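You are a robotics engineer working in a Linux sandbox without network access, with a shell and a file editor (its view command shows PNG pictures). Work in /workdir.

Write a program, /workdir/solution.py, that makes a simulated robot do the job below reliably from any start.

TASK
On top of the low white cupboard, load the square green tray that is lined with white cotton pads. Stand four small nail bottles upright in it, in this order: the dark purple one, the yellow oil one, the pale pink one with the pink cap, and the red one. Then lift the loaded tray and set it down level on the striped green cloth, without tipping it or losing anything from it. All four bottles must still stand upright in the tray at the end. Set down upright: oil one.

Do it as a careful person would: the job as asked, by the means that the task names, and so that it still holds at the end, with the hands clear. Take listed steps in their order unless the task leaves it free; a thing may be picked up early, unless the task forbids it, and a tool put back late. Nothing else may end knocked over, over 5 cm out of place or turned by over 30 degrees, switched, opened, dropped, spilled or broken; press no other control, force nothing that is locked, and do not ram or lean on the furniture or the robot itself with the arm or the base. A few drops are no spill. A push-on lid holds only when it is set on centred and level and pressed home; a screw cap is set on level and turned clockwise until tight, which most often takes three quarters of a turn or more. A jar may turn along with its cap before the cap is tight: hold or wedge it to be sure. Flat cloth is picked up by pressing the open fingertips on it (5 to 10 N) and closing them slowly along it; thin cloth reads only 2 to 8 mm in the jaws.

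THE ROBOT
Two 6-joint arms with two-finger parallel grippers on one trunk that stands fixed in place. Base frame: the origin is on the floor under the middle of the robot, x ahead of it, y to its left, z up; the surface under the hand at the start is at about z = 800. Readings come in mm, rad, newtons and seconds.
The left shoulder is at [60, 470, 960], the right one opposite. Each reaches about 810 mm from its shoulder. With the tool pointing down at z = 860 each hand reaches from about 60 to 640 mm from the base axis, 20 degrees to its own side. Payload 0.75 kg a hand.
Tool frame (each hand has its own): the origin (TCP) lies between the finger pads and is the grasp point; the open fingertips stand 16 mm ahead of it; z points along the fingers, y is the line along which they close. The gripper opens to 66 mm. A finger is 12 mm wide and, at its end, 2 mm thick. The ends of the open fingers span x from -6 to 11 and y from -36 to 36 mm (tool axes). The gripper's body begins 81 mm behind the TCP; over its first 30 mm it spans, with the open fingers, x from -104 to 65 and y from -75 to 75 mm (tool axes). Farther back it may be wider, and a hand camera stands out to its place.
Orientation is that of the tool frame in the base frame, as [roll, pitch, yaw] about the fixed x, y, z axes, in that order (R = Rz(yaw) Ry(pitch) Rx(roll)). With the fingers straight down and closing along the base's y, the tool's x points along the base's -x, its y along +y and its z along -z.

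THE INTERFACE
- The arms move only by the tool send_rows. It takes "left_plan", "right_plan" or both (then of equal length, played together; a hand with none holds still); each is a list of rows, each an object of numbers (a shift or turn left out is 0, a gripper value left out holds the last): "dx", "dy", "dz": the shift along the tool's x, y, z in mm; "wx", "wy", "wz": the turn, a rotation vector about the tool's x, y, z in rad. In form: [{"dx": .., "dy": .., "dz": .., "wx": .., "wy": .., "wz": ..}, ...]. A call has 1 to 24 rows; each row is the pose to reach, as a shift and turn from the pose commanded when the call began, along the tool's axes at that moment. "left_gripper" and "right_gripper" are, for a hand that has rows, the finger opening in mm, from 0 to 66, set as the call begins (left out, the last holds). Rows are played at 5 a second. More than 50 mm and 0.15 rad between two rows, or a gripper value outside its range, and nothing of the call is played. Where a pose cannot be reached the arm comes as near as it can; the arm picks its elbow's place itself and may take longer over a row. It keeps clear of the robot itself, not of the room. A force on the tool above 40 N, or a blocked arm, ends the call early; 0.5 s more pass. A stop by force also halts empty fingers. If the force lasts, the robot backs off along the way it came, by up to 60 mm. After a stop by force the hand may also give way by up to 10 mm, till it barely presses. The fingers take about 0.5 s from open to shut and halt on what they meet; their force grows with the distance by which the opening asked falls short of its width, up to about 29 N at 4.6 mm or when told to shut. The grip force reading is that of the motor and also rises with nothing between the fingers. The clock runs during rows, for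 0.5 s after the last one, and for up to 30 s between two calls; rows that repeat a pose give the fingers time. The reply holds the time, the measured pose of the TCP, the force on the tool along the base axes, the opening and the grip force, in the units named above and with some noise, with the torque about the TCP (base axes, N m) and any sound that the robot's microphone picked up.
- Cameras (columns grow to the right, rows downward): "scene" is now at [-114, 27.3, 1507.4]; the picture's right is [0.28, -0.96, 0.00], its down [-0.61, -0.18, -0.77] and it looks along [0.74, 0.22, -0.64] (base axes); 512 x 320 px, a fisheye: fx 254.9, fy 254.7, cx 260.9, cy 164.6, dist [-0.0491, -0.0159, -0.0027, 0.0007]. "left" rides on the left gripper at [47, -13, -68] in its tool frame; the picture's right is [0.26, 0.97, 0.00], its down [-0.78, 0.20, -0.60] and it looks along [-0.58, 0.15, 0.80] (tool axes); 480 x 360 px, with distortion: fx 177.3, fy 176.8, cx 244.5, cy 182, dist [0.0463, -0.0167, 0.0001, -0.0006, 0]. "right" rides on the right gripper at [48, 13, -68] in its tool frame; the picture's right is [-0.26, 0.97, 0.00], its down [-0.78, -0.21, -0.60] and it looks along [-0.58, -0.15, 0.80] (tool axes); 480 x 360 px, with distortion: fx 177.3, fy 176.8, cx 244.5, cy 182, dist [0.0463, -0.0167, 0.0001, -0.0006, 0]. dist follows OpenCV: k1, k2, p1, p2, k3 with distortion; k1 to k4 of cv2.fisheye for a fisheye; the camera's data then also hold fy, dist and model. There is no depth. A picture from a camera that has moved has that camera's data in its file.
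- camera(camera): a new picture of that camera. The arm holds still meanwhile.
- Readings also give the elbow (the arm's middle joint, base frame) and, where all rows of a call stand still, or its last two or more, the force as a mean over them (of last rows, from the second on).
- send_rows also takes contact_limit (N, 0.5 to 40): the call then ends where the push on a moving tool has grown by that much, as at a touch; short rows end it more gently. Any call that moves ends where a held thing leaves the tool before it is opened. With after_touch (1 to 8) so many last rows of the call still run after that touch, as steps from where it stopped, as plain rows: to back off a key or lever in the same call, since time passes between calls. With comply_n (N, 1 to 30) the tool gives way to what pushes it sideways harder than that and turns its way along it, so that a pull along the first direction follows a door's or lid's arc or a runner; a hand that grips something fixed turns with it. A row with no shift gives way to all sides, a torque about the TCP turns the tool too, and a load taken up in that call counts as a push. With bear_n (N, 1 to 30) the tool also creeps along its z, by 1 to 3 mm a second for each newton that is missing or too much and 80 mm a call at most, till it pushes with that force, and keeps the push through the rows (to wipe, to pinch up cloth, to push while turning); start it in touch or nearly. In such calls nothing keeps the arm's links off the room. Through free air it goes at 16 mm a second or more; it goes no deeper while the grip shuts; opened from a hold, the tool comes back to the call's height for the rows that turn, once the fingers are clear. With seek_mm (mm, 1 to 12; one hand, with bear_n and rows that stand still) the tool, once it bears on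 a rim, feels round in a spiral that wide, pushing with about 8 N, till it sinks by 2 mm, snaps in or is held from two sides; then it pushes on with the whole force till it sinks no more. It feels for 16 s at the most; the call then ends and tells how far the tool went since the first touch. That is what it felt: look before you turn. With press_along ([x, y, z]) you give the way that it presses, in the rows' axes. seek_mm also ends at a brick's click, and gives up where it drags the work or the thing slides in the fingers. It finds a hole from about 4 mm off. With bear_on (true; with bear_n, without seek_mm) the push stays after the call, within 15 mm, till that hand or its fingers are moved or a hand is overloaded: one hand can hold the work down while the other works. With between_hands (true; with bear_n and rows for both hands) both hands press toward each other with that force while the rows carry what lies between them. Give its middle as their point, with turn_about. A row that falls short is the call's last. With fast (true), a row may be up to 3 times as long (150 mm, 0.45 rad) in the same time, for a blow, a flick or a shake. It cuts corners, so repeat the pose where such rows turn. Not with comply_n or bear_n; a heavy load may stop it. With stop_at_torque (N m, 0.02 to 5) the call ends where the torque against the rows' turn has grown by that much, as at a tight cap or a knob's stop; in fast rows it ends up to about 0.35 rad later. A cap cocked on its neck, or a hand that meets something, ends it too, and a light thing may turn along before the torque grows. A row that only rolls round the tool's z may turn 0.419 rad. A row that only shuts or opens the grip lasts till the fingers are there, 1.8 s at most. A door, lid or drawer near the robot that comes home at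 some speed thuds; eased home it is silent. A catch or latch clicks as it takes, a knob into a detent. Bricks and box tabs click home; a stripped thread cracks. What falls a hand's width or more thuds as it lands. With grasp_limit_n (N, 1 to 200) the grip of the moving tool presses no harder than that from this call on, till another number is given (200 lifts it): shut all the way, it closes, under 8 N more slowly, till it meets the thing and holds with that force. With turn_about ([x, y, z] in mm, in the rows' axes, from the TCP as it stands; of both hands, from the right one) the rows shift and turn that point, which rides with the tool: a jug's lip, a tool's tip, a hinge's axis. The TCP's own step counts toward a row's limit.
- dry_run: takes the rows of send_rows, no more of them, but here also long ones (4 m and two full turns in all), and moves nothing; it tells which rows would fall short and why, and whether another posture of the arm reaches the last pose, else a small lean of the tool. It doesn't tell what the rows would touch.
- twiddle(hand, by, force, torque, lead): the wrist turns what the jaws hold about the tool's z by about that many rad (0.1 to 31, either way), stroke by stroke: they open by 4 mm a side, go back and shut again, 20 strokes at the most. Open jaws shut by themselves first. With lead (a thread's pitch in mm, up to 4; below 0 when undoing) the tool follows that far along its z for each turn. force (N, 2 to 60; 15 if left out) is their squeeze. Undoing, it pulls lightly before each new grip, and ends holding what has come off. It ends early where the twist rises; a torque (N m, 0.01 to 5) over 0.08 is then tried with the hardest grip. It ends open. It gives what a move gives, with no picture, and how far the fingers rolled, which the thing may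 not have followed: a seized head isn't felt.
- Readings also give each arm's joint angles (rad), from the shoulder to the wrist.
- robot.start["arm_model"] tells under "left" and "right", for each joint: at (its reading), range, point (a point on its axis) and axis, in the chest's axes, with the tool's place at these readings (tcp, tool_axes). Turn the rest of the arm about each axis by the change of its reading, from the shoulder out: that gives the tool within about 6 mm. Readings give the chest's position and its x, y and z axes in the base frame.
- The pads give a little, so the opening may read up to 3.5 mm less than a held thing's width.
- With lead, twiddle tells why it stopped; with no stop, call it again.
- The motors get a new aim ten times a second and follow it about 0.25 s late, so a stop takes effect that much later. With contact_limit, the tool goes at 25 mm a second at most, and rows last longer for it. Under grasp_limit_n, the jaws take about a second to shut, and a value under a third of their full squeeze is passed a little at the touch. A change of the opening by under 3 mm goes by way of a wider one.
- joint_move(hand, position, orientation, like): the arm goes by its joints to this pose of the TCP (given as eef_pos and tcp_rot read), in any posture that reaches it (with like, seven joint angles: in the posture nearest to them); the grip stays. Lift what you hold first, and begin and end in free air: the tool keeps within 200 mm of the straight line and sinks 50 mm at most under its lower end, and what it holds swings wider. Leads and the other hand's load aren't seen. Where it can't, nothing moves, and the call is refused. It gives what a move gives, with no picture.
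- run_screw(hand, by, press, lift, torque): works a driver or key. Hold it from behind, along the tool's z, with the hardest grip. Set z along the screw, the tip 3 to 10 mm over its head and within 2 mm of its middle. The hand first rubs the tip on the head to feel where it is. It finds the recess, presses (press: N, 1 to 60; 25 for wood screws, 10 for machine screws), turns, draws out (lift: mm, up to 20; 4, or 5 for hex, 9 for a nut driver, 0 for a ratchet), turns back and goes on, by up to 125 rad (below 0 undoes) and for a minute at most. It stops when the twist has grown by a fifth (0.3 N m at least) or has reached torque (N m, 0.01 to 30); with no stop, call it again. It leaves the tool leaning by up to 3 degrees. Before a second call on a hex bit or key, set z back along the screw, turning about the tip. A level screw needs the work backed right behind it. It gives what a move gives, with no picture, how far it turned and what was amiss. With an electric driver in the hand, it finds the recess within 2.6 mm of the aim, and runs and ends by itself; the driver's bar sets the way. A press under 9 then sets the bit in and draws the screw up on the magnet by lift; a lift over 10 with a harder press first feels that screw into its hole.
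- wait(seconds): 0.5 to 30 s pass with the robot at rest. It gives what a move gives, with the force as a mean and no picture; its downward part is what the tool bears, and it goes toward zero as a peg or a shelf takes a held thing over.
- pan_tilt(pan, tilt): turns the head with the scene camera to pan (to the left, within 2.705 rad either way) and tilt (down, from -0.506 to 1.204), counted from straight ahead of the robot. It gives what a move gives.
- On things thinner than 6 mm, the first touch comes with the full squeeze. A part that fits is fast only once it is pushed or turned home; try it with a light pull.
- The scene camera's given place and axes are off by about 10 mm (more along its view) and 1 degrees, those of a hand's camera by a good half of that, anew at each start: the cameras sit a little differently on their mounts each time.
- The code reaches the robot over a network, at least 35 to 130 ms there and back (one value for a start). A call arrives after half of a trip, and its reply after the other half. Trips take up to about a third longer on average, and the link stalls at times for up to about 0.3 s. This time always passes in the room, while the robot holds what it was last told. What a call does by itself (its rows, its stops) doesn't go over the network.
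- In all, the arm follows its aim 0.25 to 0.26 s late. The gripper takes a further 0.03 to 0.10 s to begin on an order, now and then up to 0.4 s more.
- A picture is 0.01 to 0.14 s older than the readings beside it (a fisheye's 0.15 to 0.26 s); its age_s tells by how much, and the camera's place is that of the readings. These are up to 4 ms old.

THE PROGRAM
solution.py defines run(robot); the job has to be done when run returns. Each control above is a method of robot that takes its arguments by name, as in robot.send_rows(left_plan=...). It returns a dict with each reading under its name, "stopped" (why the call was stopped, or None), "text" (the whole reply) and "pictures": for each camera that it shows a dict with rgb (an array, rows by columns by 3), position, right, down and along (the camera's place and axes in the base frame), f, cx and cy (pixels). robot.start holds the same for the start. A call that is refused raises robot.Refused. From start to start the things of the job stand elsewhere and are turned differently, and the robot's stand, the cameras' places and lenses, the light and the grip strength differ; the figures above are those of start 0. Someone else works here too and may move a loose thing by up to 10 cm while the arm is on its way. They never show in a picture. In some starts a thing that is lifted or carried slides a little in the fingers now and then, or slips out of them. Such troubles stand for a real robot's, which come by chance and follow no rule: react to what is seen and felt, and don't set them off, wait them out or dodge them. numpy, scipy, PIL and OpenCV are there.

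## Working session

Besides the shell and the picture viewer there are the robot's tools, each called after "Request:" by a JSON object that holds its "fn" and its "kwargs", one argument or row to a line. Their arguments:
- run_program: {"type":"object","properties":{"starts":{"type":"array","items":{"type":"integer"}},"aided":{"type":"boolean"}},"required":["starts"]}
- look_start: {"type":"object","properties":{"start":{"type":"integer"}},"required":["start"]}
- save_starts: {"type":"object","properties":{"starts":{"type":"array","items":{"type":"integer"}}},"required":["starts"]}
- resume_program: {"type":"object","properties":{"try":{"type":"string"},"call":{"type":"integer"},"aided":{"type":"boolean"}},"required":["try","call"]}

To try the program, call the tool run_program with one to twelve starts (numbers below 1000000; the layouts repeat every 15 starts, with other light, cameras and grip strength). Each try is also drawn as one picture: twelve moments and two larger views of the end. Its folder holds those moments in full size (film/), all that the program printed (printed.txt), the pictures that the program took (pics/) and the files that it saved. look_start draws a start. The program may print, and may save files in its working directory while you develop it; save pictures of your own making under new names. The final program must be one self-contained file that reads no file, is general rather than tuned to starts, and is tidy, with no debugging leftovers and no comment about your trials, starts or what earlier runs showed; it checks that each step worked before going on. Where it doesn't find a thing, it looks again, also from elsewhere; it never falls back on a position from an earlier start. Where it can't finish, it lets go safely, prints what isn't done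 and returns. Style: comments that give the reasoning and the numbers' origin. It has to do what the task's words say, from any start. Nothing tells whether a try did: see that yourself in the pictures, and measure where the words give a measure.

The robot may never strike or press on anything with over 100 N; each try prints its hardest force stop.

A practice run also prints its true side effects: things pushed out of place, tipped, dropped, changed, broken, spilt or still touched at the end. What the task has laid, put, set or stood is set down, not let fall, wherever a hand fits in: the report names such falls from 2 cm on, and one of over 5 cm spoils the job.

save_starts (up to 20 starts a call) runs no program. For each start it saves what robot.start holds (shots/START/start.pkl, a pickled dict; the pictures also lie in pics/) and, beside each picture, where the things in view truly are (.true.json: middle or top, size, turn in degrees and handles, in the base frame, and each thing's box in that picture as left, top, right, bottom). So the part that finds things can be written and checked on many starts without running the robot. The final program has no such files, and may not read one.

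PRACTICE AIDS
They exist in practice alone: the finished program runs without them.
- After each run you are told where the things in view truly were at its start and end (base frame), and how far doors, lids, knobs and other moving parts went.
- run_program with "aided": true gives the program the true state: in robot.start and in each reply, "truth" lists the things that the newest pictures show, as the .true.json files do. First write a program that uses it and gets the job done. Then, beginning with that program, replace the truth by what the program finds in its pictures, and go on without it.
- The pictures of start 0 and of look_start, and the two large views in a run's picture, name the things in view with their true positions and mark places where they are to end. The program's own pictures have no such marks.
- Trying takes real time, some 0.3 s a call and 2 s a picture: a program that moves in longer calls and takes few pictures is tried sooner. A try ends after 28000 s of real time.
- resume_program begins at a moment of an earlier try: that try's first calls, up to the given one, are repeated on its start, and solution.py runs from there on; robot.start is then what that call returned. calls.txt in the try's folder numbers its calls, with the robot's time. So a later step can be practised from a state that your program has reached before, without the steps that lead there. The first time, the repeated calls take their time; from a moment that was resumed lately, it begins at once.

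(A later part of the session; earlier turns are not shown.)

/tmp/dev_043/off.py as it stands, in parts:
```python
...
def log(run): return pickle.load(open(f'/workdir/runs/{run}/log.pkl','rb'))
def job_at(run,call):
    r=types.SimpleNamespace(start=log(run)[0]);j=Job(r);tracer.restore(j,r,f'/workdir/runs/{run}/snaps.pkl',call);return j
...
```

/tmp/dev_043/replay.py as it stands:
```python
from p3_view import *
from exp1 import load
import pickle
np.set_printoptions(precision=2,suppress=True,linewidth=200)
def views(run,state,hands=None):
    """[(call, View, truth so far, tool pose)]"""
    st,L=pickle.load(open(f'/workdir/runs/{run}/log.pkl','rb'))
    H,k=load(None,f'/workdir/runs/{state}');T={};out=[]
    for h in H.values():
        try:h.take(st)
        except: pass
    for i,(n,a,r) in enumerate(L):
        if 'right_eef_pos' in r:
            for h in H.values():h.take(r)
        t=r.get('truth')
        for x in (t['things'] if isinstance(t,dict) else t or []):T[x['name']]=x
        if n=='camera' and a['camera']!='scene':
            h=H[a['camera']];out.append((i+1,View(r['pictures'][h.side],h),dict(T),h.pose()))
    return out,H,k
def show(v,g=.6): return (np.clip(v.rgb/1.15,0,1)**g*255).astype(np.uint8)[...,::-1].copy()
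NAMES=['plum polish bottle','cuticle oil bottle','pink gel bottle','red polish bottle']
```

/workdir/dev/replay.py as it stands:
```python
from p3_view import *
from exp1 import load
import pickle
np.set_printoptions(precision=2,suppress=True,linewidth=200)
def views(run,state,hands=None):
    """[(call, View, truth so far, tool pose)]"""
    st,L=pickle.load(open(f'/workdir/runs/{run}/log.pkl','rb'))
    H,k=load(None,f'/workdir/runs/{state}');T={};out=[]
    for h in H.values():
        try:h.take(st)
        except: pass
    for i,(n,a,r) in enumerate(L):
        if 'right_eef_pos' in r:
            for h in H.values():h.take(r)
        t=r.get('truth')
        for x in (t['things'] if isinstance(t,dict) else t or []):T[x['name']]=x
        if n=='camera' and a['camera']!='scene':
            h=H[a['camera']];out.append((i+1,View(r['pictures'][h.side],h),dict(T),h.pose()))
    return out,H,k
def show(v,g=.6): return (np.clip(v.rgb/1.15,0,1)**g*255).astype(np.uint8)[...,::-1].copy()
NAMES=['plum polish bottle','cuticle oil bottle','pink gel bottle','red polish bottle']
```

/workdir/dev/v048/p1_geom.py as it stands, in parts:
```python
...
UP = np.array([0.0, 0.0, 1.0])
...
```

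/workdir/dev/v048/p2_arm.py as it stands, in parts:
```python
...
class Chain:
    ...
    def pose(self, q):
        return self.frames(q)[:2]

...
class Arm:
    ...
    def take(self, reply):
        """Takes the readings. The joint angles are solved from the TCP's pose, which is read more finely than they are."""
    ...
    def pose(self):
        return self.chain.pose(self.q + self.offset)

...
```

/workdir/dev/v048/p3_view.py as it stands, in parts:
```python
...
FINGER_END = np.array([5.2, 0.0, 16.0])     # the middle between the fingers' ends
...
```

```bash
cd /workdir/dev; cat p5_plan.py; cat build.py
```

```text
from p4_find import *
#--
# ---------------------------------------------------------------- Plans for the right hand

PAD = np.array([5.0, 0.0, 11.0])    # the middle of the fingertips' pads, tool frame
CARRY = 22.0            # a carried bottle's foot clears the tray's walls by 10 mm
GRIP_HEIGHT = 49.0      # low on the cap: a bottle that slides then lands on its foot while the pads still keep it upright
LYING_GRIP = 60.0       # a lying bottle is taken farther from its body, which the leaning fingers would meet
SLACK = 24.0            # nearer to the stretched arm, the joints' friction reads as a force that stops the move
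ROOM = 12.0             # twice what the soft arm may stray from its way
LEG = 40.0              # a bottle is carried so far between two checks of the grip
HOP_COST = 14.0         # going over the others means a long fall should it slip; that is as bad as passing them by 3 mm
WALL_HOVER = 105.0      # so high over its grip on the tray, the hand clears the caps
# Openings: round a cap of 19 mm with room for error, just free of it between its neighbours, and astride a wall of 3 mm.
OPEN_PICK, OPEN_PLACE, OPEN_WALL, OPEN_WIDE = 46.0, 32.0, 13.0, 66.0
RAISE_LEAN = np.radians(36)     # standing a bottle up turns the hand by 90 degrees, so it has to lean the other way first
MOST_TURN = np.radians(25)      # the tray is squared to the cloth, but stays under the 30 degrees that count as turned
SAG = np.radians(1.0)           # the pads give about so much under the loaded tray


def hand_points(width):
    """Points on the right hand's fingers, rail, camera and bracket (tool frame), from the given sizes and the pictures."""
    sections = [a + t * (b - a) for a, b in zip(FINGER_HULL, FINGER_HULL[1:]) for t in (0, 1 / 3, 2 / 3)]
    finger = np.array([c[k] + t * (c[k + 2] - c[k]) for c in sections for k in (0, 1) for t in np.linspace(0, 1, 4)])
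    rail = [[x, y, z] for x in (-21, 0, 21) for y in np.linspace(-75, 75, 13) for z in (-72, -95)]
    camera = [[x, y, z] for x, z in ((41, -73), (54, -64), (60, -72), (65, -81)) for y in (3, 15, 27)]
    bracket = [[x, y, z] for x, z in ((-55, -105), (-80, -105), (-104, -105), (-104, -135)) for y in (-25, 0, 25)]
    return np.vstack([*fingers(finger, width), rail, camera, bracket])


HAND = {width: hand_points(width) for width in (OPEN_PICK, OPEN_PLACE, OPEN_WALL)}
HAND[OPEN_PLACE] = np.unique(np.vstack([HAND[OPEN_PLACE], hand_points(2 * CAP_RADIUS - 2)]), axis=0)      # and shut on a cap


def grip_height(held):
    """How high over its foot the pads hold a bottle given in the tool frame."""
    return (PAD - held.foot) @ held.axis


def gripped(bottle):
    """The bottle (tool frame) as the shut fingers hold it: in their middle plane."""
    height, axis = grip_height(bottle), unit(bottle.axis * [1, 0, 1])
    return Bottle(bottle.kind, bottle.at(height) * [1, 0, 1] - height * axis, axis)


class Block:
    """A square obstacle, by the pose of its underside's middle, half its side and its height."""

    def __init__(self, square, half, high):
        self.square, self.half, self.top = square, half, square[0][2] + high

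    def distance(self, points):
        return np.maximum(off_middle(points, self.square) - self.half, points[..., 2] - self.top)


def room(points, others):
    """The least distance from points to the other bottles or blocks."""
    return min([b.distance(points).min() for b in others] + [100.0])


def rim_distance(points, tray):
    """The least distance from points to the tray's walls."""
    return np.maximum(np.abs(off_middle(points, tray) - WALL) - 1.5, points[:, 2] - tray[0][2] - TRAY_HIGH).min()


def merit(free):
    """What so much room is worth, in mm: more than ROOM nothing more, the last few millimetres much.
    The plans weigh each radian of an awkward pose against a few mm of it."""
    return min(free, ROOM) - 3 * max(5 - free, 0)


def drawn_back(p, R):
    """Over and a little behind the grasp p, R: the hand clears the caps, and its camera shows the whole bottle."""
    return p + 60 * UP - 30 * unit(np.cross(R[:, 1], UP))


def at_ease(chain, R, *places):
    """Whether the arm takes these poses with its wrist well bent."""
    return all(chain.posture(p, R, PLANNED_BEND) is not None for p in places)


def ranked(chain, options):
    """Of the options (merit, p, R) for holding a standing bottle, those at which it can be lifted or left; the best first."""
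    return ((value, p, R) for value, p, R in sorted(options, key=lambda o: -o[0])
            if at_ease(chain, R, p, p + CARRY * UP, drawn_back(p, R)))


def plan_pick(chain, bottle, others):
    """The best way to take a standing bottle by its cap. The hand leans as little as lets it reach,
    but by 18 degrees, so that its camera sees the cap from the side. Gives (p, R) or None."""
    cap, options = bottle.at(GRIP_HEIGHT), []
    for swing in np.radians([0, 12, -12, 24, -24, 36, -36, 50, -50]):
        for lean in np.radians(np.arange(18, 71, 2)):
            R = pointing(bearing(cap - chain.shoulder) + swing, lean)
            p = cap - R @ PAD
            if chain.slack(p + CARRY * UP, R) >= SLACK:
                cloud = np.linspace(p, drawn_back(p, R), 6)[:, None] + HAND[OPEN_PICK] @ R.T
                options.append((merit(room(cloud, others)) - 3 * abs(swing) - 12 * lean, p, R))
                break
    return next((option[1:] for option in ranked(chain, options)), None)


def standing_poses(chain, held, R, spot):
    """The hand's poses within reach at which the held bottle stands on spot, as (swing from the arm's line, p, R)."""
    R = levelling(R @ held.axis, UP) @ R
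    radial = bearing(spot - chain.shoulder) - bearing(np.cross(R[:, 1], UP))
    for swing in np.radians([0, 15, -15, 30, -30, 45, -45, 60, -60]):
        turned = yawed(radial + swing) @ R
        p = spot - turned @ held.foot
        if chain.slack(p + CARRY * UP, turned) >= SLACK:
            yield swing, p, turned


def low_way(chain, held, start, goal, others):
    """The shortest way for the held bottle round the others, straight or by one corner.
    Gives its poses, at most LEG apart, or None."""
    (p0, R0), (p1, R1) = start, goal
    a, b, w = p0 + R0 @ held.foot, p1 + R1 @ held.foot, turn_of(R0 @ R1.T)
    points = np.vstack([HAND[OPEN_PLACE], held.points()])
    points = points[(points - held.foot) @ held.axis < CAP_TOP + ROOM]      # the rest is well over the others
    need = min(ROOM, room(p0 + points @ R0.T, others) - 1, room(p1 + points @ R1.T, others) - 1)
    swept = np.linalg.norm(w) * 80      # by the hand's camera, which is about so far from the bottle

    def length(corner):
        return np.linalg.norm(corner - a) + np.linalg.norm(corner - b)

    def back(corner, step):
        """The poses from the goal back, since most ways fail near it."""
        marks = np.array([0, np.linalg.norm(corner - b), length(corner) + 1e-6]) / (length(corner) + 1e-6)
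        for begin, end in zip(marks, marks[1:]):
            for t in np.linspace(begin, end, int((end - begin) * max(length(corner), swept) / step) + 2)[:-1]:
                R = turn(w * t) @ R1
                yield np.array([np.interp(t, marks, k) for k in zip(b, corner, a)]) - R @ held.foot, R
    # No corner lies far ahead of or behind the ends: other things stand at the back, and in front is the cupboard's edge.
    steps = np.arange(-192, 193, 16.0)
    ways = (a + b) / 2 + level_grid(steps[np.abs(steps) < abs(a[0] - b[0]) / 2 + 45], steps, 0).reshape(-1, 3)
    for other in others:        # the bottle alone rules out most of them, and is quickly tried
        ways = ways[other.distance(np.vstack([np.linspace(end, ways, 16) for end in (a, b)])).min(0) >= BODY_RADIUS + need - 1]
    for corner in sorted(ways, key=lambda c: length(c) + 0.01 * np.linalg.norm(2 * c - a - b)):
        free = all(room(p + points @ R.T, others) >= need and chain.slack(p, R) >= SLACK - 8
                   for step in (LEG, 8) for p, R in back(corner, step))
        if free and all(chain.posture(*pose) is not None for pose in back(corner, LEG / 2)):
            short = length(corner) < min(np.linalg.norm(b - a) + 1, LEG)
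            return [goal] if short else list(back(corner, LEG))[::-1]
    return None


def plan_place(chain, held, start, spot, others, height):
    """The best way to stand the held bottle on spot, carrying its foot at this height from the pose start.
    Gives (merit, the pose over spot, the low way there if there is one) or None."""
    options = [(merit(room(p + HAND[OPEN_PLACE] @ R.T, others)) - 4 * abs(swing), p, R)
               for swing, p, R in standing_poses(chain, held, start[1], spot)]
    plans = []
    for value, p, R in islice(ranked(chain, options), 4):
        over = p + (height - spot[2]) * UP, R
        way = low_way(chain, held, start, over, others)
        plans.append((value - (0.4 * len(way) if way else HOP_COST), over, way))
        if way:
            break
    return max(plans, key=lambda plan: plan[0], default=None)


def plan_spots(chain, waiting, spots, loaded, height):
    """Of all ways to share out the free spots, takes the one that leaves the hand the most room
    and the bottles the freest ways. Gives the first waiting bottle's spot."""
    @cache
    def best(taken):
        """The merit of the rest of the loading once these spots are taken, and the next spot."""
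        if len(taken) == len(waiting):
            return 0, None
        bottle, options = waiting[len(taken)], []
        others = loaded + [Bottle('', spots[k]) for k in taken] + waiting[len(taken) + 1:]
        pick = plan_pick(chain, bottle, others)
        for k in set(range(len(spots))) - taken:
            plan = pick and plan_place(chain, bottle.seen_from(*pick), (pick[0] + CARRY * UP, pick[1]), spots[k], others, height)
            free = room(np.linspace(bottle.foot, spots[k], 20) + CARRY * UP, others)
            options.append(((plan[0] if plan else -100) + 0.3 * min(free, 35) + best(taken | {k})[0], k))
        return max(options)
    return spots[best(frozenset())[1]]


def rights(held):
    """Whether a bottle held so (tool frame) can be stood up: it is held by the middle of its cap,
    and the hand will then lean by 56 degrees at most, with its camera underneath as always."""
    return held.axis[0] < 0 and held.axis[2] < -0.55 and abs(grip_height(held) - LYING_GRIP) < 5


def fallen_grasps(chain, bottle, obstacles, tray, floor):
    """Ways to take a fallen bottle by its cap or its body, the best first, as (opening, p, R)."""
    level, options = unit(bottle.axis * [1, 1, 0]), []
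    pitches, rolls = np.radians(np.arange(-48, 49, 12)), np.radians(np.arange(-45, 46, 9))
    for sign, skew, pitch, roll in product((1, -1), (0, 0.4, -0.4), pitches, rolls):
        R = yawed(skew) @ turn(roll * level) @ pointing(bearing(sign * level), pitch)
        for height, width in ((LYING_GRIP, OPEN_PLACE), (CAP_TOP - 7, OPEN_PLACE), (BODY_HIGH / 2, OPEN_PICK)):
            p = bottle.at(height) - R @ PAD
            if chain.slack(p + 60 * UP, R) < SLACK:
                continue
            rise = max(floor + 3 - (p + HAND[width] @ R.T)[:, 2].min(), 0)      # keeps the lower finger off the floor
            p[2] += rise
            cloud = np.vstack([p + (HAND[width] - [0, 0, k]) @ R.T for k in (0, 25)])
            free = min(room(cloud, obstacles), 3 * rim_distance(cloud, tray))       # grazing the tray does no harm
            if rise < 5 and free > 1:
                cost = 15 * abs(skew) + 5 * abs(roll) + 2 * abs(pitch) + rise + 0.1 * abs(height - LYING_GRIP)
                options.append((merit(free) - cost + 8 * rights(bottle.seen_from(p, R)), width, p, R))
    return [option[1:] for option in sorted(options, key=lambda o: -o[0])]


def plan_beds(chain, kind, places, obstacles, cloth):
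    """Ways to lay a bottle down so that it can then be stood up, the best first: with its cap to the side or towards
    the arm, with room to spare should it roll, and best on the cloth, where it hardly does."""
    beds = []
    for place, swing in product(places, np.radians([90, -90, 115, -115, 135, -135])):
        axis = heading(bearing(place - chain.shoulder) + swing)
        bed = Bottle(kind, place + BODY_RADIUS * UP - BODY_HIGH / 2 * axis, axis)
        R = pointing(bearing(axis), -RAISE_LEAN)
        p = bed.at(LYING_GRIP) - R @ PAD
        points = np.vstack([bed.points(), p + HAND[OPEN_PLACE] @ R.T])
        free = min(room(points, obstacles), chain.slack(p + 60 * UP, R) - SLACK)
        if free > 2 * ROOM and can_lift(chain, p, R):
            beds.append((min(free, 50) - 3 * abs(swing) - 0.1 * off_middle(place, cloth), bed))
    return [bed for _, bed in sorted(beds, key=lambda b: -b[0])]


def can_lift(chain, p, R):
    """Whether the hand easily takes this pose, and also one from which what it holds passes over the caps."""
    return chain.slack(p, R) > SLACK and at_ease(chain, R, p, p + 90 * UP)


def plan_rescue(chain, bottle, grasps, spots, beds, obstacles):
    """The first of the grasps from which a fallen bottle can be stood on one of spots, or else laid as one of beds.
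    Gives (opening, the grasp, the pose at the end) or None."""
    def ends(held, R):
        for spot in spots if rights(held) else ():
            # Best with the fingers pointing ahead: the low wrist is then well bent, and far from the things at the back.
            yield from sorted((pose[1:] for pose in standing_poses(chain, held, R, spot)), key=lambda pose: -pose[1][0, 2])
        axis = R @ held.axis
        for bed in beds:
            turned = yawed(bearing(bed.axis) - bearing(axis)) @ levelling(axis, unit(axis * [1, 1, 0])) @ R
            yield bed.foot - turned @ held.foot, turned
    for width, p, R in grasps:
        if can_lift(chain, p, R):
            for there, turned in ends(gripped(bottle.seen_from(p, R)), R):
                if room(there + HAND[width] @ turned.T, obstacles) > ROOM and can_lift(chain, there, turned):
                    return width, (p, R), (there, turned)
    return None


def tray_spots(tray, wall):
    """Four places, alike on both sides of the grip so that the tray hangs level. The load pries the fingers open
    by its moment about the gripped wall, so the bottles crowd round the inner finger: 5 mm or more from it
    and from the walls, and 9 mm from each other."""
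    out, along = SIDES[wall], np.cross(UP, SIDES[wall])
    return [tray[0] + tray[1] @ ((WALL - back) * out + s * aside * along + TRAY_FLOOR * UP)
            for back, aside in ((58, 21.5), (24, 41.5)) for s in (1, -1)]


def plan_tray(chain, tray, goal, by, bottles):
    """The best grip on the middle of a wall, fingers down, with which the hand can bring the tray to goal and turn it so far.
    Without bottles, it reckons with them on their spots. Gives (wall, p, R) or None."""
    options = []
    for wall, sign, shift in product(range(4), (1, -1), np.arange(-9, 10, 1.5)):
        out = tray[1] @ SIDES[wall]
        along = np.cross(UP, out)
        R = turn(SAG * along) @ pointing(bearing(sign * along), 0)
        p = tray[0] + WALL * out + shift * along + TRAY_FLOOR * UP - R @ FINGER_END
        ends = [(p + 60 * UP, R), (goal + yawed(by) @ (p - tray[0]), yawed(by) @ R)]
        slack = min(chain.slack(*end) for end in ends)
        roll = max(abs(wrap(bearing(-axes[:, 0]) - bearing(place - chain.shoulder))) for place, axes in ends)
        load = bottles or [Bottle('', spot) for spot in tray_spots(tray, wall)]
        free, lever = room(p + HAND[OPEN_WALL] @ R.T, load), apart(p, np.mean([b.foot for b in load], 0))
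        camera_inside = R[:, 1] @ out < 0       # it would hang just over a cap, and see little else
        if slack >= SLACK / 2:
            cost = 0.4 * lever + 6 * camera_inside + 0.25 * abs(shift) + roll - 0.05 * min(slack, 90)
            options.append((merit(free) - cost, ends, (wall, p, R)))
    for _, ends, plan in sorted(options, key=lambda o: -o[0]):
        if at_ease(chain, plan[2], plan[1] + WALL_HOVER * UP) and all(at_ease(chain, R, p) for p, R in ends):
            return plan
    return None
import re
parts=[open(f'/workdir/dev/{n}.py').read() for n in('p1_geom','p2_arm','p3_view','p4_find','p5_plan','p6_job')]
s='\n\n\n'.join(p.split('#--\n',1)[-1].strip('\n') for p in parts)+'\n'
open('/workdir/solution.py','w').write(s);open('/workdir/dev/final.py','w').write(s)
L=s.split('\n');print(len(L),'lines; longest',max(map(len,L)),[i+1 for i,l in enumerate(L) if len(l)>130])
```

```bash
cd /workdir/dev; grep -n "take_wall\|check_pinch\|MISHAP\|STOP" ../runs/049_start36036/trace.txt | head -12; python3 - <<'E'
from off import *
run='049_start36036';L=log(run)[1];j=job_at(run,137)
for i in range(145,158):
    n,a,r=L[i-1]
    if 'right_eef_pos' in r:
        j.hand.take(r);p,R=j.hand.pose()
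        t=r.get('truth');t=t['things'] if isinstance(t,dict) else t or []
        tr=[x for x in t if x['name']==tracer.N['tray']]
        print(i,n,len(a.get('right_plan',[])),a.get('right_gripper'),'tip',p+R@FINGER_END-j.table*UP,r['right_grip_width'],r['right_finger_force'],r['right_force'],r['stopped'] and r['stopped'][:60],tr and (tr[0]['centre'],tr[0].get('tilt')))
E
grep -h "take_wall\|check_pinch" ../runs/04[59]_*/trace.txt ../runs/039_*/trace.txt | grep -A1 take_wall | cut -c1-130
```

```text
29:153 292s take_wall tip (364.0,-41.5,2.7) 0.3 30.7 true (433.0,-59.0,801.0) tilt 1 yaw 68.0
30:154 carry_tray MISHAP the right arm was stopped: stopped in row 16 (right hand): the held thing left the tool; the commanded pose is now the measured one
42:273 take_fallen MISHAP the fingers missed the pink bottle
94:585 1339s take_wall tip (391.8,-3.5,4.0) 0.3 30.9 true (457.0,-29.0,801.0) tilt 1 yaw 55.0
95:586 1343s check_pinch tip (392.5,-3.2,39.4) 0.3 30.6 true (457.0,-30.0,836.0) tilt 0 yaw 55.0 [0, 0, 1, 1] sag 0
96:587 1346s check_pinch tip (380.3,-66.2,38.1) 0.3 31.6 true (449.0,-83.0,836.0) tilt 1 yaw 63.0 [1, 1, 2, 2] sag 0
97:588 1350s check_pinch tip (371.0,-129.7,37.5) 0.3 31.4 true (442.0,-137.0,835.0) tilt 1 yaw 72.0 [1, 1, 2, 2] sag 0
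98:589 1353s check_pinch tip (362.8,-192.9,39.3) 0.3 30.9 true (435.0,-191.0,836.0) tilt 1 yaw 81.0 [1, 1, 2, 2] sag 0
99:590 1357s check_pinch tip (355.7,-256.8,38.9) 0.3 30.8 true (428.0,-245.0,836.0) tilt 1 yaw 89.0 [1, 1, 2, 2] sag 0
103:STOP 154 stopped in row 16 (right hand): the held thing left the tool; the commanded pose is now the measured one
146 send_rows 11 None tip [362.76 -43.24  22.02] 13.0 0.0 [-5.8, -8.0, -2.5] None ([431.0, -58.0, 806.0], 0)
147 send_rows 5 None tip [362.41 -43.66  20.31] 13.0 0.0 [4.5, 4.4, -0.7] None ([431.0, -58.0, 806.0], 0)
148 send_rows 9 None tip [363.06 -42.08   7.34] 13.0 0.1 [9.1, 12.5, -0.2] None ([431.0, -58.0, 806.0], 0)
149 send_rows 3 6.0 tip [362.49 -41.85   7.28] 6.1 0.0 [7.2, 8.8, 0.0] None ([431.0, -58.0, 806.0], 0)
150 send_rows 9 None tip [363.06 -42.71   2.73] 6.1 0.2 [0.9, 1.5, 0.0] None ([431.0, -58.0, 806.0], 0)
151 send_rows 8 None tip [363.91 -41.78   2.3 ] 6.1 0.1 [1.6, 2.5, 3.3] None ([431.0, -58.0, 806.0], 0)
152 send_rows 5 0.0 tip [363.99 -41.54   2.66] 0.3 30.7 [2.0, 0.7, 2.0] None ([433.0, -59.0, 807.0], 1)
154 send_rows 16 None tip [365.01 -41.03  41.82] 0.0 24.1 [0.0, 0.1, -0.6] stopped in row 16 (right hand): the held thing left the tool ([433.0, -61.0, 806.0], 0)
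155 send_rows 14 None tip [365.7  -41.3  105.48] 0.0 23.8 [6.1, 6.7, 1.5] None ([433.0, -61.0, 806.0], 0)
156 send_rows 0 None tip [365.63 -41.1  105.6 ] 0.0 23.8 [6.0, 6.9, 1.2] None ([433.0, -61.0, 806.0], 0)
155 284s take_wall tip (375.3,-1.8,3.2) 0.2 32.7 true (441.0,-11.0,801.0) tilt 1 yaw -11.0
157 288s check_pinch tip (375.6,-2.4,36.1) 0.2 33.3 true (441.0,-11.0,834.0) tilt 1 yaw -11.0 [2, 0, 1, 1] sag 0.3
--
185 339s take_wall tip (373.0,-62.7,2.9) 0.2 32.8 true (419.0,-22.0,800.0) tilt 0 yaw -54.0
187 343s check_pinch tip (371.8,-64.1,37.2) 0.2 33.1 true (419.0,-23.0,835.0) tilt 0 yaw -54.0 [1, 1, 1, 1] sag 0.3
--
234 438s take_wall tip (379.8,-259.6,5.8) 0.2 32.8 true (438.0,-241.0,805.0) tilt 1 yaw -79.0
236 442s check_pinch tip (378.5,-258.9,41.7) 0.2 33.5 true (437.0,-241.0,839.0) tilt 0 yaw -79.0 [1, 2, 1, 0] sag 0.8
--
192 338s take_wall tip (313.1,-87.0,1.1) 0.4 31.2 true (366.0,-68.0,800.0) tilt 0 yaw -74.0
194 342s check_pinch tip (313.1,-88.7,36.9) 0.4 31.1 true (366.0,-69.0,836.0) tilt 0 yaw -74.0 [0, 0, 0, 1] sag 0.2
--
153 292s take_wall tip (364.0,-41.5,2.7) 0.3 30.7 true (433.0,-59.0,801.0) tilt 1 yaw 68.0
585 1339s take_wall tip (391.8,-3.5,4.0) 0.3 30.9 true (457.0,-29.0,801.0) tilt 1 yaw 55.0
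586 1343s check_pinch tip (392.5,-3.2,39.4) 0.3 30.6 true (457.0,-30.0,836.0) tilt 0 yaw 55.0 [0, 0, 1, 1] sag 0
--
154 286s take_wall tip (395.6,-84.1,1.9) 0.4 30.9 true (409.0,-21.0,800.0) tilt 0 yaw -110.0
155 290s check_pinch tip (395.0,-84.9,36.9) 0.4 30.9 true (409.0,-22.0,835.0) tilt 0 yaw -110.0 [0, 0, 0, 0] sag 0
--
146 274s take_wall tip (437.4,-109.2,3.0) 0.4 23.2 true (479.0,-68.0,800.0) tilt 0 yaw 128.0
148 278s check_pinch tip (435.9,-110.6,37.6) 0.6 22.6 true (479.0,-69.0,834.0) tilt 1 yaw 128.0 [1, 1, 1, 1] sag 0.5
--
184 346s take_wall tip (374.7,-80.2,1.9) 0.7 21.0 true (437.0,-74.0,800.0) tilt 0 yaw 0.0
186 350s check_pinch tip (373.1,-81.4,34.4) 0.7 21.1 true (436.0,-75.0,832.0) tilt 1 yaw -1.0 [1, 1, 1, 1] sag 0.4
--
160 289s take_wall tip (321.6,-21.8,3.2) 0.3 32.7 true (378.0,-17.0,801.0) tilt 1 yaw 97.0
162 293s check_pinch tip (320.7,-23.5,37.5) 0.3 33.3 true (378.0,-18.0,835.0) tilt 1 yaw 97.0 [1, 1, 0, 0] sag 0.8
--
154 286s take_wall tip (353.6,-7.0,2.2) 0.4 23.5 true (412.0,-7.0,800.0) tilt 0 yaw -90.0
156 290s check_pinch tip (353.6,-6.7,35.9) 0.4 24.6 true (413.0,-6.0,833.0) tilt 1 yaw -89.0 [2, 3, 1, 1] sag 0.7
```

```bash
cd /workdir/dev; python3 build.py; cp final.py final_050.py; python3 -m pyflakes ../solution.py 2>/dev/null; python3 -c "import ast;ast.parse(open('/workdir/solution.py').read())"; diff final_048.py final_050.py
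```

```text
1938 lines; longest 130 []
719,720c719,720
< # The liquids' colours, as the angle of (red less green, blue less green). The fourth bottle is told by its pink cap.
< LIQUID_HUE, PINK_HUE = {'purple': 0.65, 'oil': -1.3, 'red': 0.0}, 0.8
---
> # The liquids' colours, as the angle of (red less green, blue less green). The pink is faint; that bottle is told by its cap.
> HUE = {'purple': 0.65, 'oil': -1.3, 'pink': 0.8, 'red': -0.05}
794,795c794,795
<     def hue(self, views):
<         """The liquid's colour in the views: its hue and its strength."""
---
>     def colour(self, views):
>         """The liquid's colour in the views: its hue, its strength and its brightness in red."""
809c809
<         return np.arctan2(b - g, r - g), np.hypot(b - g, r - g) / (r + g + b + 0.1)
---
>         return np.arctan2(b - g, r - g), np.hypot(b - g, r - g) / (r + g + b + 0.1), r
813c813
<         hue, strength = self.hue(views)
---
>         hue, strength, bright = self.colour(views)
818c818,822
<         off = {kind: abs(wrap(hue - own)) for kind, own in LIQUID_HUE.items()}
---
>         # The warm light in the shade takes the blue out of the purple. But the purple is only half as bright as the red
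>         # (0.3 and 0.6 in the open), so a red counts as bluer the more it is darker than their mean.
>         if abs(hue - HUE['red']) < 0.4:
>             hue += 2 * max(0.45 - bright, 0)
>         off = {kind: abs(wrap(hue - HUE[kind])) for kind in ('purple', 'oil', 'red')}
919,920c923,924
<             hue, strength = bottle.hue(agree)
<             pinkish = min(strength, 0.025) * np.cos(hue - PINK_HUE) if kind == 'pink' else 0
---
>             hue, strength, _ = bottle.colour(agree)
>             pinkish = min(strength, 0.025) * np.cos(hue - HUE['pink']) if kind == 'pink' else 0
1341c1345,1346
<         """Whether two of the views show the bottle about where it was. If so, takes its place from them."""
---
>         """Whether two of the views show the bottle about where it was. If so, takes its place from them.
>         It may have crept in the carried tray; within half its own width it is not mistaken for a neighbour."""
1343,1347c1348,1354
<         bottle, agree = fit_cap(views, was, (6, 6, 2, 0.05, 0.05, 0.1), others=self.others(kind))
<         there = len(agree) >= 2 and apart(bottle.foot, was.foot) < 8 and bottle.rests(self.table)
<         if there:
<             self.bottles[kind] = bottle
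<         return there
---
>         for shift in [np.zeros(3)] + [10 * heading(a) for a in np.arange(6) * np.pi / 3]:       # each fit reaches 6 mm
>             guess = was.varied(shift)
>             bottle, agree = fit_cap(views, guess, (6, 6, 2, 0.05, 0.05, 0.1), others=self.others(kind))
>             if len(agree) >= 2 and apart(bottle.foot, guess.foot) < 8 and bottle.rests(self.table):
>                 self.bottles[kind] = bottle
>                 return True
>         return False
1356c1363
<         bottle = seek_bottle(views, kind, self.table)
---
>         bottle = seek_bottle(views, kind, self.table, others=self.others(kind))
```

Request:
{"fn": "run_program", "kwargs": {
  "starts": [44044,45045,46046,47047,48048,49049,50050,51051,52052,53053,54054,55055]
}}

```text
start 44044: the program ran to its end; ended at 365 s after 183 calls; force stops 0; side effects: none; picture: runs/050_start44044/film.png
truly, at the start (base frame, mm): plum polish bottle middle [495.0, -90.0, 823.0], turned -90.0 degrees; pad tray top [355.0, -62.0, 804.0], turned -92.0 degrees; pink gel bottle middle [450.0, 100.0, 823.0], turned -90.0 degrees; red polish bottle middle [340.0, 110.0, 823.0], turned -90.0 degrees; cotton pad tray middle [355.0, -62.0, 806.0], turned -92.0 degrees; small terry cloth middle [377.0, -252.0, 803.0], its own corners [[278.0, -148.0, 803.0], [272.0, -346.0, 803.0], [471.0, -352.0, 803.0], [477.0, -155.0, 803.0]], 100% lying open; red polish brush middle [340.0, 110.0, 841.0], turned -90.0 degrees; spray bottle trigger middle [313.0, 310.0, 1025.0], turned to -0.0 degrees (shut 0.0, open 20.0); pink gel brush middle [450.0, 100.0, 841.0], turned -90.0 degrees; spray bottle middle [350.0, 310.0, 935.0], turned 0.0 degrees; lid middle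 [570.0, 190.0, 927.0], turned -90.0 degrees; cotton pad middle [330.0, -35.0, 802.0], its own corners [[307.0, -4.0, 802.0], [303.0, -54.0, 802.0], [353.0, -65.0, 802.0], [357.0, -15.0, 802.0]], 100% lying open; cotton pad middle [390.0, -37.0, 802.0], its own corners [[364.0, -8.0, 802.0], [366.0, -59.0, 802.0], [416.0, -65.0, 802.0], [415.0, -14.0, 802.0]], 100% lying open; polish remover bottle middle [570.0, 190.0, 866.0], turned -90.0 degrees; body lotion pump bottle pump middle [570.0, 320.0, 998.0], slid to -0.0 (shut 0.0, open 13.0); cotton pad middle [328.0, -94.0, 802.0], its own corners [[303.0, -65.0, 802.0], [302.0, -115.0, 802.0], [352.0, -124.0, 802.0], [353.0, -73.0, 802.0]], 100% lying open
truly, at the end (base frame, mm): plum polish bottle middle [370.0, -270.0, 830.0], turned -74.0 degrees; pad tray top [379.0, -249.0, 809.0], turned -90.0 degrees; cuticle oil bottle middle [339.0, -207.0, 830.0], turned -75.0 degrees; pink gel bottle middle [340.0, -287.0, 830.0], turned -73.0 degrees; red polish bottle middle [374.0, -230.0, 830.0], turned -52.0 degrees; cotton pad tray middle [379.0, -249.0, 811.0], turned -90.0 degrees; small terry cloth middle [377.0, -252.0, 803.0], its own corners [[278.0, -148.0, 803.0], [272.0, -346.0, 803.0], [471.0, -352.0, 803.0], [476.0, -155.0, 803.0]], 100% lying open; pink gel brush middle [340.0, -287.0, 848.0], turned -73.0 degrees; plum polish brush middle [370.0, -270.0, 848.0], turned -74.0 degrees; cuticle oil brush middle [339.0, -207.0, 848.0], turned -75.0 degrees; red polish brush middle [374.0, -230.0, 848.0], turned -52.0 degrees; cotton pad middle [353.0, -283.0, 807.0], its own corners [[327.0, -254.0, 807.0], [328.0, -305.0, 807.0], [378.0, -311.0, 807.0], [377.0, -261.0, 807.0]], 100% lying open; cotton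 pad middle [352.0, -223.0, 807.0], its own corners [[328.0, -193.0, 807.0], [327.0, -243.0, 807.0], [377.0, -252.0, 807.0], [378.0, -202.0, 807.0]], 100% lying open; cotton pad middle [414.0, -280.0, 807.0], its own corners [[385.0, -255.0, 807.0], [392.0, -305.0, 807.0], [442.0, -306.0, 807.0], [436.0, -256.0, 807.0]], 100% lying open; cotton pad middle [412.0, -220.0, 807.0], its own corners [[383.0, -195.0, 807.0], [390.0, -245.0, 807.0], [441.0, -245.0, 807.0], [434.0, -195.0, 807.0]], 100% lying open; spray bottle trigger middle [313.0, 310.0, 1025.0], turned to -0.0 degrees (shut 0.0, open 20.0)
truly, parts that move: spray bottle trigger turns from 0 (shut) to 20 (open) degrees: -0 at the start, -0 to -0 on the way, -0 at the end; body lotion pump bottle pump slides from 0 (shut) to 13 (open) mm: -0 at the start, -0 to -0 on the way, -0 at the end
The four bottles stand in the tray, and the tray stands on the cloth.

start 45045: the program ran to its end; ended at 350 s after 176 calls; force stops 0; side effects: none; picture: runs/050_start45045/film.png
truly, at the start (base frame, mm): plum polish bottle middle [545.0, -90.0, 823.0], turned -90.0 degrees; pad tray top [392.0, -63.0, 804.0], turned -7.0 degrees; cuticle oil bottle middle [545.0, 10.0, 823.0], turned -90.0 degrees; pink gel bottle middle [500.0, 100.0, 823.0], turned -90.0 degrees; red polish bottle middle [390.0, 110.0, 823.0], turned -90.0 degrees; cotton pad tray middle [392.0, -63.0, 806.0], turned -7.0 degrees; small terry cloth middle [427.0, -252.0, 803.0], its own corners [[328.0, -148.0, 803.0], [322.0, -346.0, 803.0], [521.0, -352.0, 803.0], [527.0, -155.0, 803.0]], 100% lying open; spray bottle trigger middle [363.0, 310.0, 1025.0], turned to -0.0 degrees (shut 0.0, open 20.0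); red polish brush middle [390.0, 110.0, 841.0], turned -90.0 degrees; spray bottle middle [400.0, 310.0, 935.0], turned 0.0 degrees; pink gel brush middle [500.0, 100.0, 841.0], turned -90.0 degrees; cotton pad middle [370.0, -25.0, 802.0], its own corners [[339.0, -49.0, 802.0], [390.0, -52.0, 802.0], [400.0, -2.0, 802.0], [350.0, 1.0, 802.0]], 100% lying open; cotton pad middle [429.0, -33.0, 802.0], its own corners [[400.0, -58.0, 802.0], [450.0, -59.0, 802.0], [458.0, -8.0, 802.0], [408.0, -8.0, 802.0]], 100% lying open; cuticle oil brush middle [545.0, 10.0, 841.0], turned -90.0 degrees; cotton pad middle [362.0, -85.0, 802.0], its own corners [[330.0, -105.0, 802.0], [379.0, -114.0, 802.0], [395.0, -65.0, 802.0], [345.0, -57.0, 802.0]], 100% lying open; lid middle [620.0, 190.0, 927.0], turned -90.0 degrees
truly, at the end (base frame, mm): plum polish bottle middle [423.0, -228.0, 830.0], turned -72.0 degrees; pad tray top [427.0, -251.0, 809.0], turned -4.0 degrees; cuticle oil bottle middle [419.0, -273.0, 830.0], turned -82.0 degrees; pink gel bottle middle [396.0, -205.0, 830.0], turned -128.0 degrees; red polish bottle middle [382.0, -289.0, 830.0], turned -94.0 degrees; cotton pad tray middle [427.0, -251.0, 811.0], turned -4.0 degrees; small terry cloth middle [427.0, -252.0, 803.0], its own corners [[328.0, -148.0, 803.0], [322.0, -346.0, 803.0], [521.0, -352.0, 803.0], [527.0, -155.0, 803.0]], 100% lying open; red polish brush middle [382.0, -289.0, 848.0], turned -94.0 degrees; cuticle oil brush middle [419.0, -273.0, 848.0], turned -82.0 degrees; plum polish brush middle [423.0, -228.0, 848.0], turned -72.0 degrees; pink gel brush middle [396.0, -205.0, 848.0], turned -128.0 degrees; spray bottle middle [400.0, 310.0, 935.0], turned 0.0 degrees; cotton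 pad middle [399.0, -274.0, 807.0], its own corners [[367.0, -296.0, 807.0], [417.0, -302.0, 807.0], [430.0, -253.0, 807.0], [380.0, -247.0, 807.0]], 100% lying open; cotton pad middle [403.0, -214.0, 807.0], its own corners [[374.0, -239.0, 807.0], [425.0, -239.0, 807.0], [432.0, -189.0, 807.0], [382.0, -189.0, 807.0]], 100% lying open; cotton pad middle [457.0, -279.0, 807.0], its own corners [[427.0, -302.0, 807.0], [477.0, -305.0, 807.0], [488.0, -256.0, 807.0], [437.0, -252.0, 807.0]], 100% lying open; cotton pad middle [462.0, -219.0, 807.0], its own corners [[435.0, -246.0, 807.0], [485.0, -243.0, 807.0], [490.0, -193.0, 807.0], [440.0, -195.0, 807.0]], 100% lying open
truly, parts that move: spray bottle trigger turns from 0 (shut) to 20 (open) degrees: -0 at the start, -0 to -0 on the way, -0 at the end; body lotion pump bottle pump slides from 0 (shut) to 13 (open) mm: -0 at the start, -0 to -0 on the way, -0 at the end
The four bottles stand in the tray, and the tray stands on the cloth.

start 46046: the program ran to its end; ended at 2461 s after 1028 calls; force stops 0; side effects: none; picture: runs/050_start46046/film.png
truly, at the start (base frame, mm): plum polish bottle middle [545.0, -90.0, 823.0], turned -90.0 degrees; pad tray top [436.0, -75.0, 804.0], turned -1.0 degrees; cuticle oil bottle middle [545.0, 10.0, 823.0], turned -90.0 degrees; pink gel bottle middle [500.0, 100.0, 823.0], turned -90.0 degrees; red polish bottle middle [390.0, 110.0, 823.0], turned -90.0 degrees; cotton pad tray middle [436.0, -75.0, 806.0], turned -1.0 degrees; small terry cloth middle [427.0, -252.0, 803.0], its own corners [[328.0, -148.0, 803.0], [322.0, -346.0, 803.0], [521.0, -352.0, 803.0], [527.0, -155.0, 803.0]], 100% lying open; red polish brush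 middle [390.0, 110.0, 841.0], turned -90.0 degrees; spray bottle trigger middle [363.0, 310.0, 1025.0], turned to -0.0 degrees (shut 0.0, open 20.0); pink gel brush middle [500.0, 100.0, 841.0], turned -90.0 degrees; spray bottle middle [400.0, 310.0, 935.0], turned 0.0 degrees; cotton pad middle [409.0, -101.0, 802.0], its own corners [[379.0, -124.0, 802.0], [429.0, -127.0, 802.0], [439.0, -77.0, 802.0], [389.0, -75.0, 802.0]], 100% lying open; cotton pad middle [469.0, -101.0, 802.0], its own corners [[440.0, -127.0, 802.0], [491.0, -126.0, 802.0], [498.0, -76.0, 802.0], [447.0, -76.0, 802.0]], 100% lying open; cotton pad middle [410.0, -40.0, 802.0], its own corners [[382.0, -67.0, 802.0], [432.0, -64.0, 802.0], [437.0, -14.0, 802.0], [386.0, -17.0, 802.0]], 100% lying open; plum polish brush middle [545.0, -90.0, 841.0], turned -90.0 degrees; cuticle oil brush middle [545.0, 10.0, 841.0], turned -90.0 degrees
truly, at the end (base frame, mm): plum polish bottle middle [416.0, -266.0, 830.0], turned -103.0 degrees; pad tray top [424.0, -247.0, 809.0], turned -3.0 degrees; cuticle oil bottle middle [415.0, -227.0, 830.0], turned -148.0 degrees; pink gel bottle middle [379.0, -202.0, 830.0], turned 116.0 degrees; red polish bottle middle [378.0, -281.0, 830.0], turned 127.0 degrees; cotton pad tray middle [424.0, -247.0, 811.0], turned -3.0 degrees; small terry cloth middle [426.0, -249.0, 803.0], its own corners [[327.0, -145.0, 803.0], [321.0, -342.0, 803.0], [518.0, -349.0, 803.0], [525.0, -152.0, 803.0]], 100% lying open; red polish brush middle [378.0, -281.0, 848.0], turned 127.0 degrees; plum polish brush middle [417.0, -266.0, 848.0], turned -103.0 degrees; cuticle oil brush middle [415.0, -228.0, 848.0], turned -148.0 degrees; pink gel brush middle [379.0,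 -202.0, 848.0], turned 116.0 degrees; cotton pad middle [385.0, -281.0, 807.0], its own corners [[357.0, -302.0, 804.0], [403.0, -308.0, 807.0], [417.0, -260.0, 807.0], [367.0, -255.0, 807.0]], 100% lying open; spray bottle middle [400.0, 310.0, 935.0], turned 0.0 degrees; cotton pad middle [391.0, -217.0, 807.0], its own corners [[362.0, -240.0, 807.0], [408.0, -244.0, 807.0], [420.0, -195.0, 807.0], [371.0, -191.0, 807.0]], 100% lying open; cotton pad middle [455.0, -284.0, 807.0], its own corners [[428.0, -310.0, 807.0], [478.0, -308.0, 805.0], [483.0, -257.0, 807.0], [433.0, -260.0, 807.0]], 100% lying open; cotton pad middle [461.0, -226.0, 807.0], its own corners [[436.0, -254.0, 807.0], [485.0, -247.0, 807.0], [487.0, -198.0, 807.0], [437.0, -204.0, 807.0]], 100% lying open
truly, parts that move: spray bottle trigger turns from 0 (shut) to 20 (open) degrees: -0 at the start, -0 to -0 on the way, -0 at the end; body lotion pump bottle pump slides from 0 (shut) to 13 (open) mm: -0 at the start, -0 to -0 on the way, -0 at the end
A step failed: the right arm was stopped: stopped in row 16 (right hand): the held thing left the tool; the commanded pose is now the measured one.
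A step failed: the right arm was stopped: stopped in row 14 (right hand): the held thing left the tool; the commanded pose is now the measured one.
A step failed: the right arm was stopped: stopped in row 15 (right hand): the held thing left the tool; the commanded pose is now the measured one.
A step failed: the right arm was stopped: stopped in row 18 (right hand): the held thing left the tool; the commanded pose is now the measured one.
A step failed: the right arm was stopped: stopped in row 12 (right hand): the held thing left the tool; the commanded pose is now the measured one.
A step failed: the fingers missed the pink bottle.
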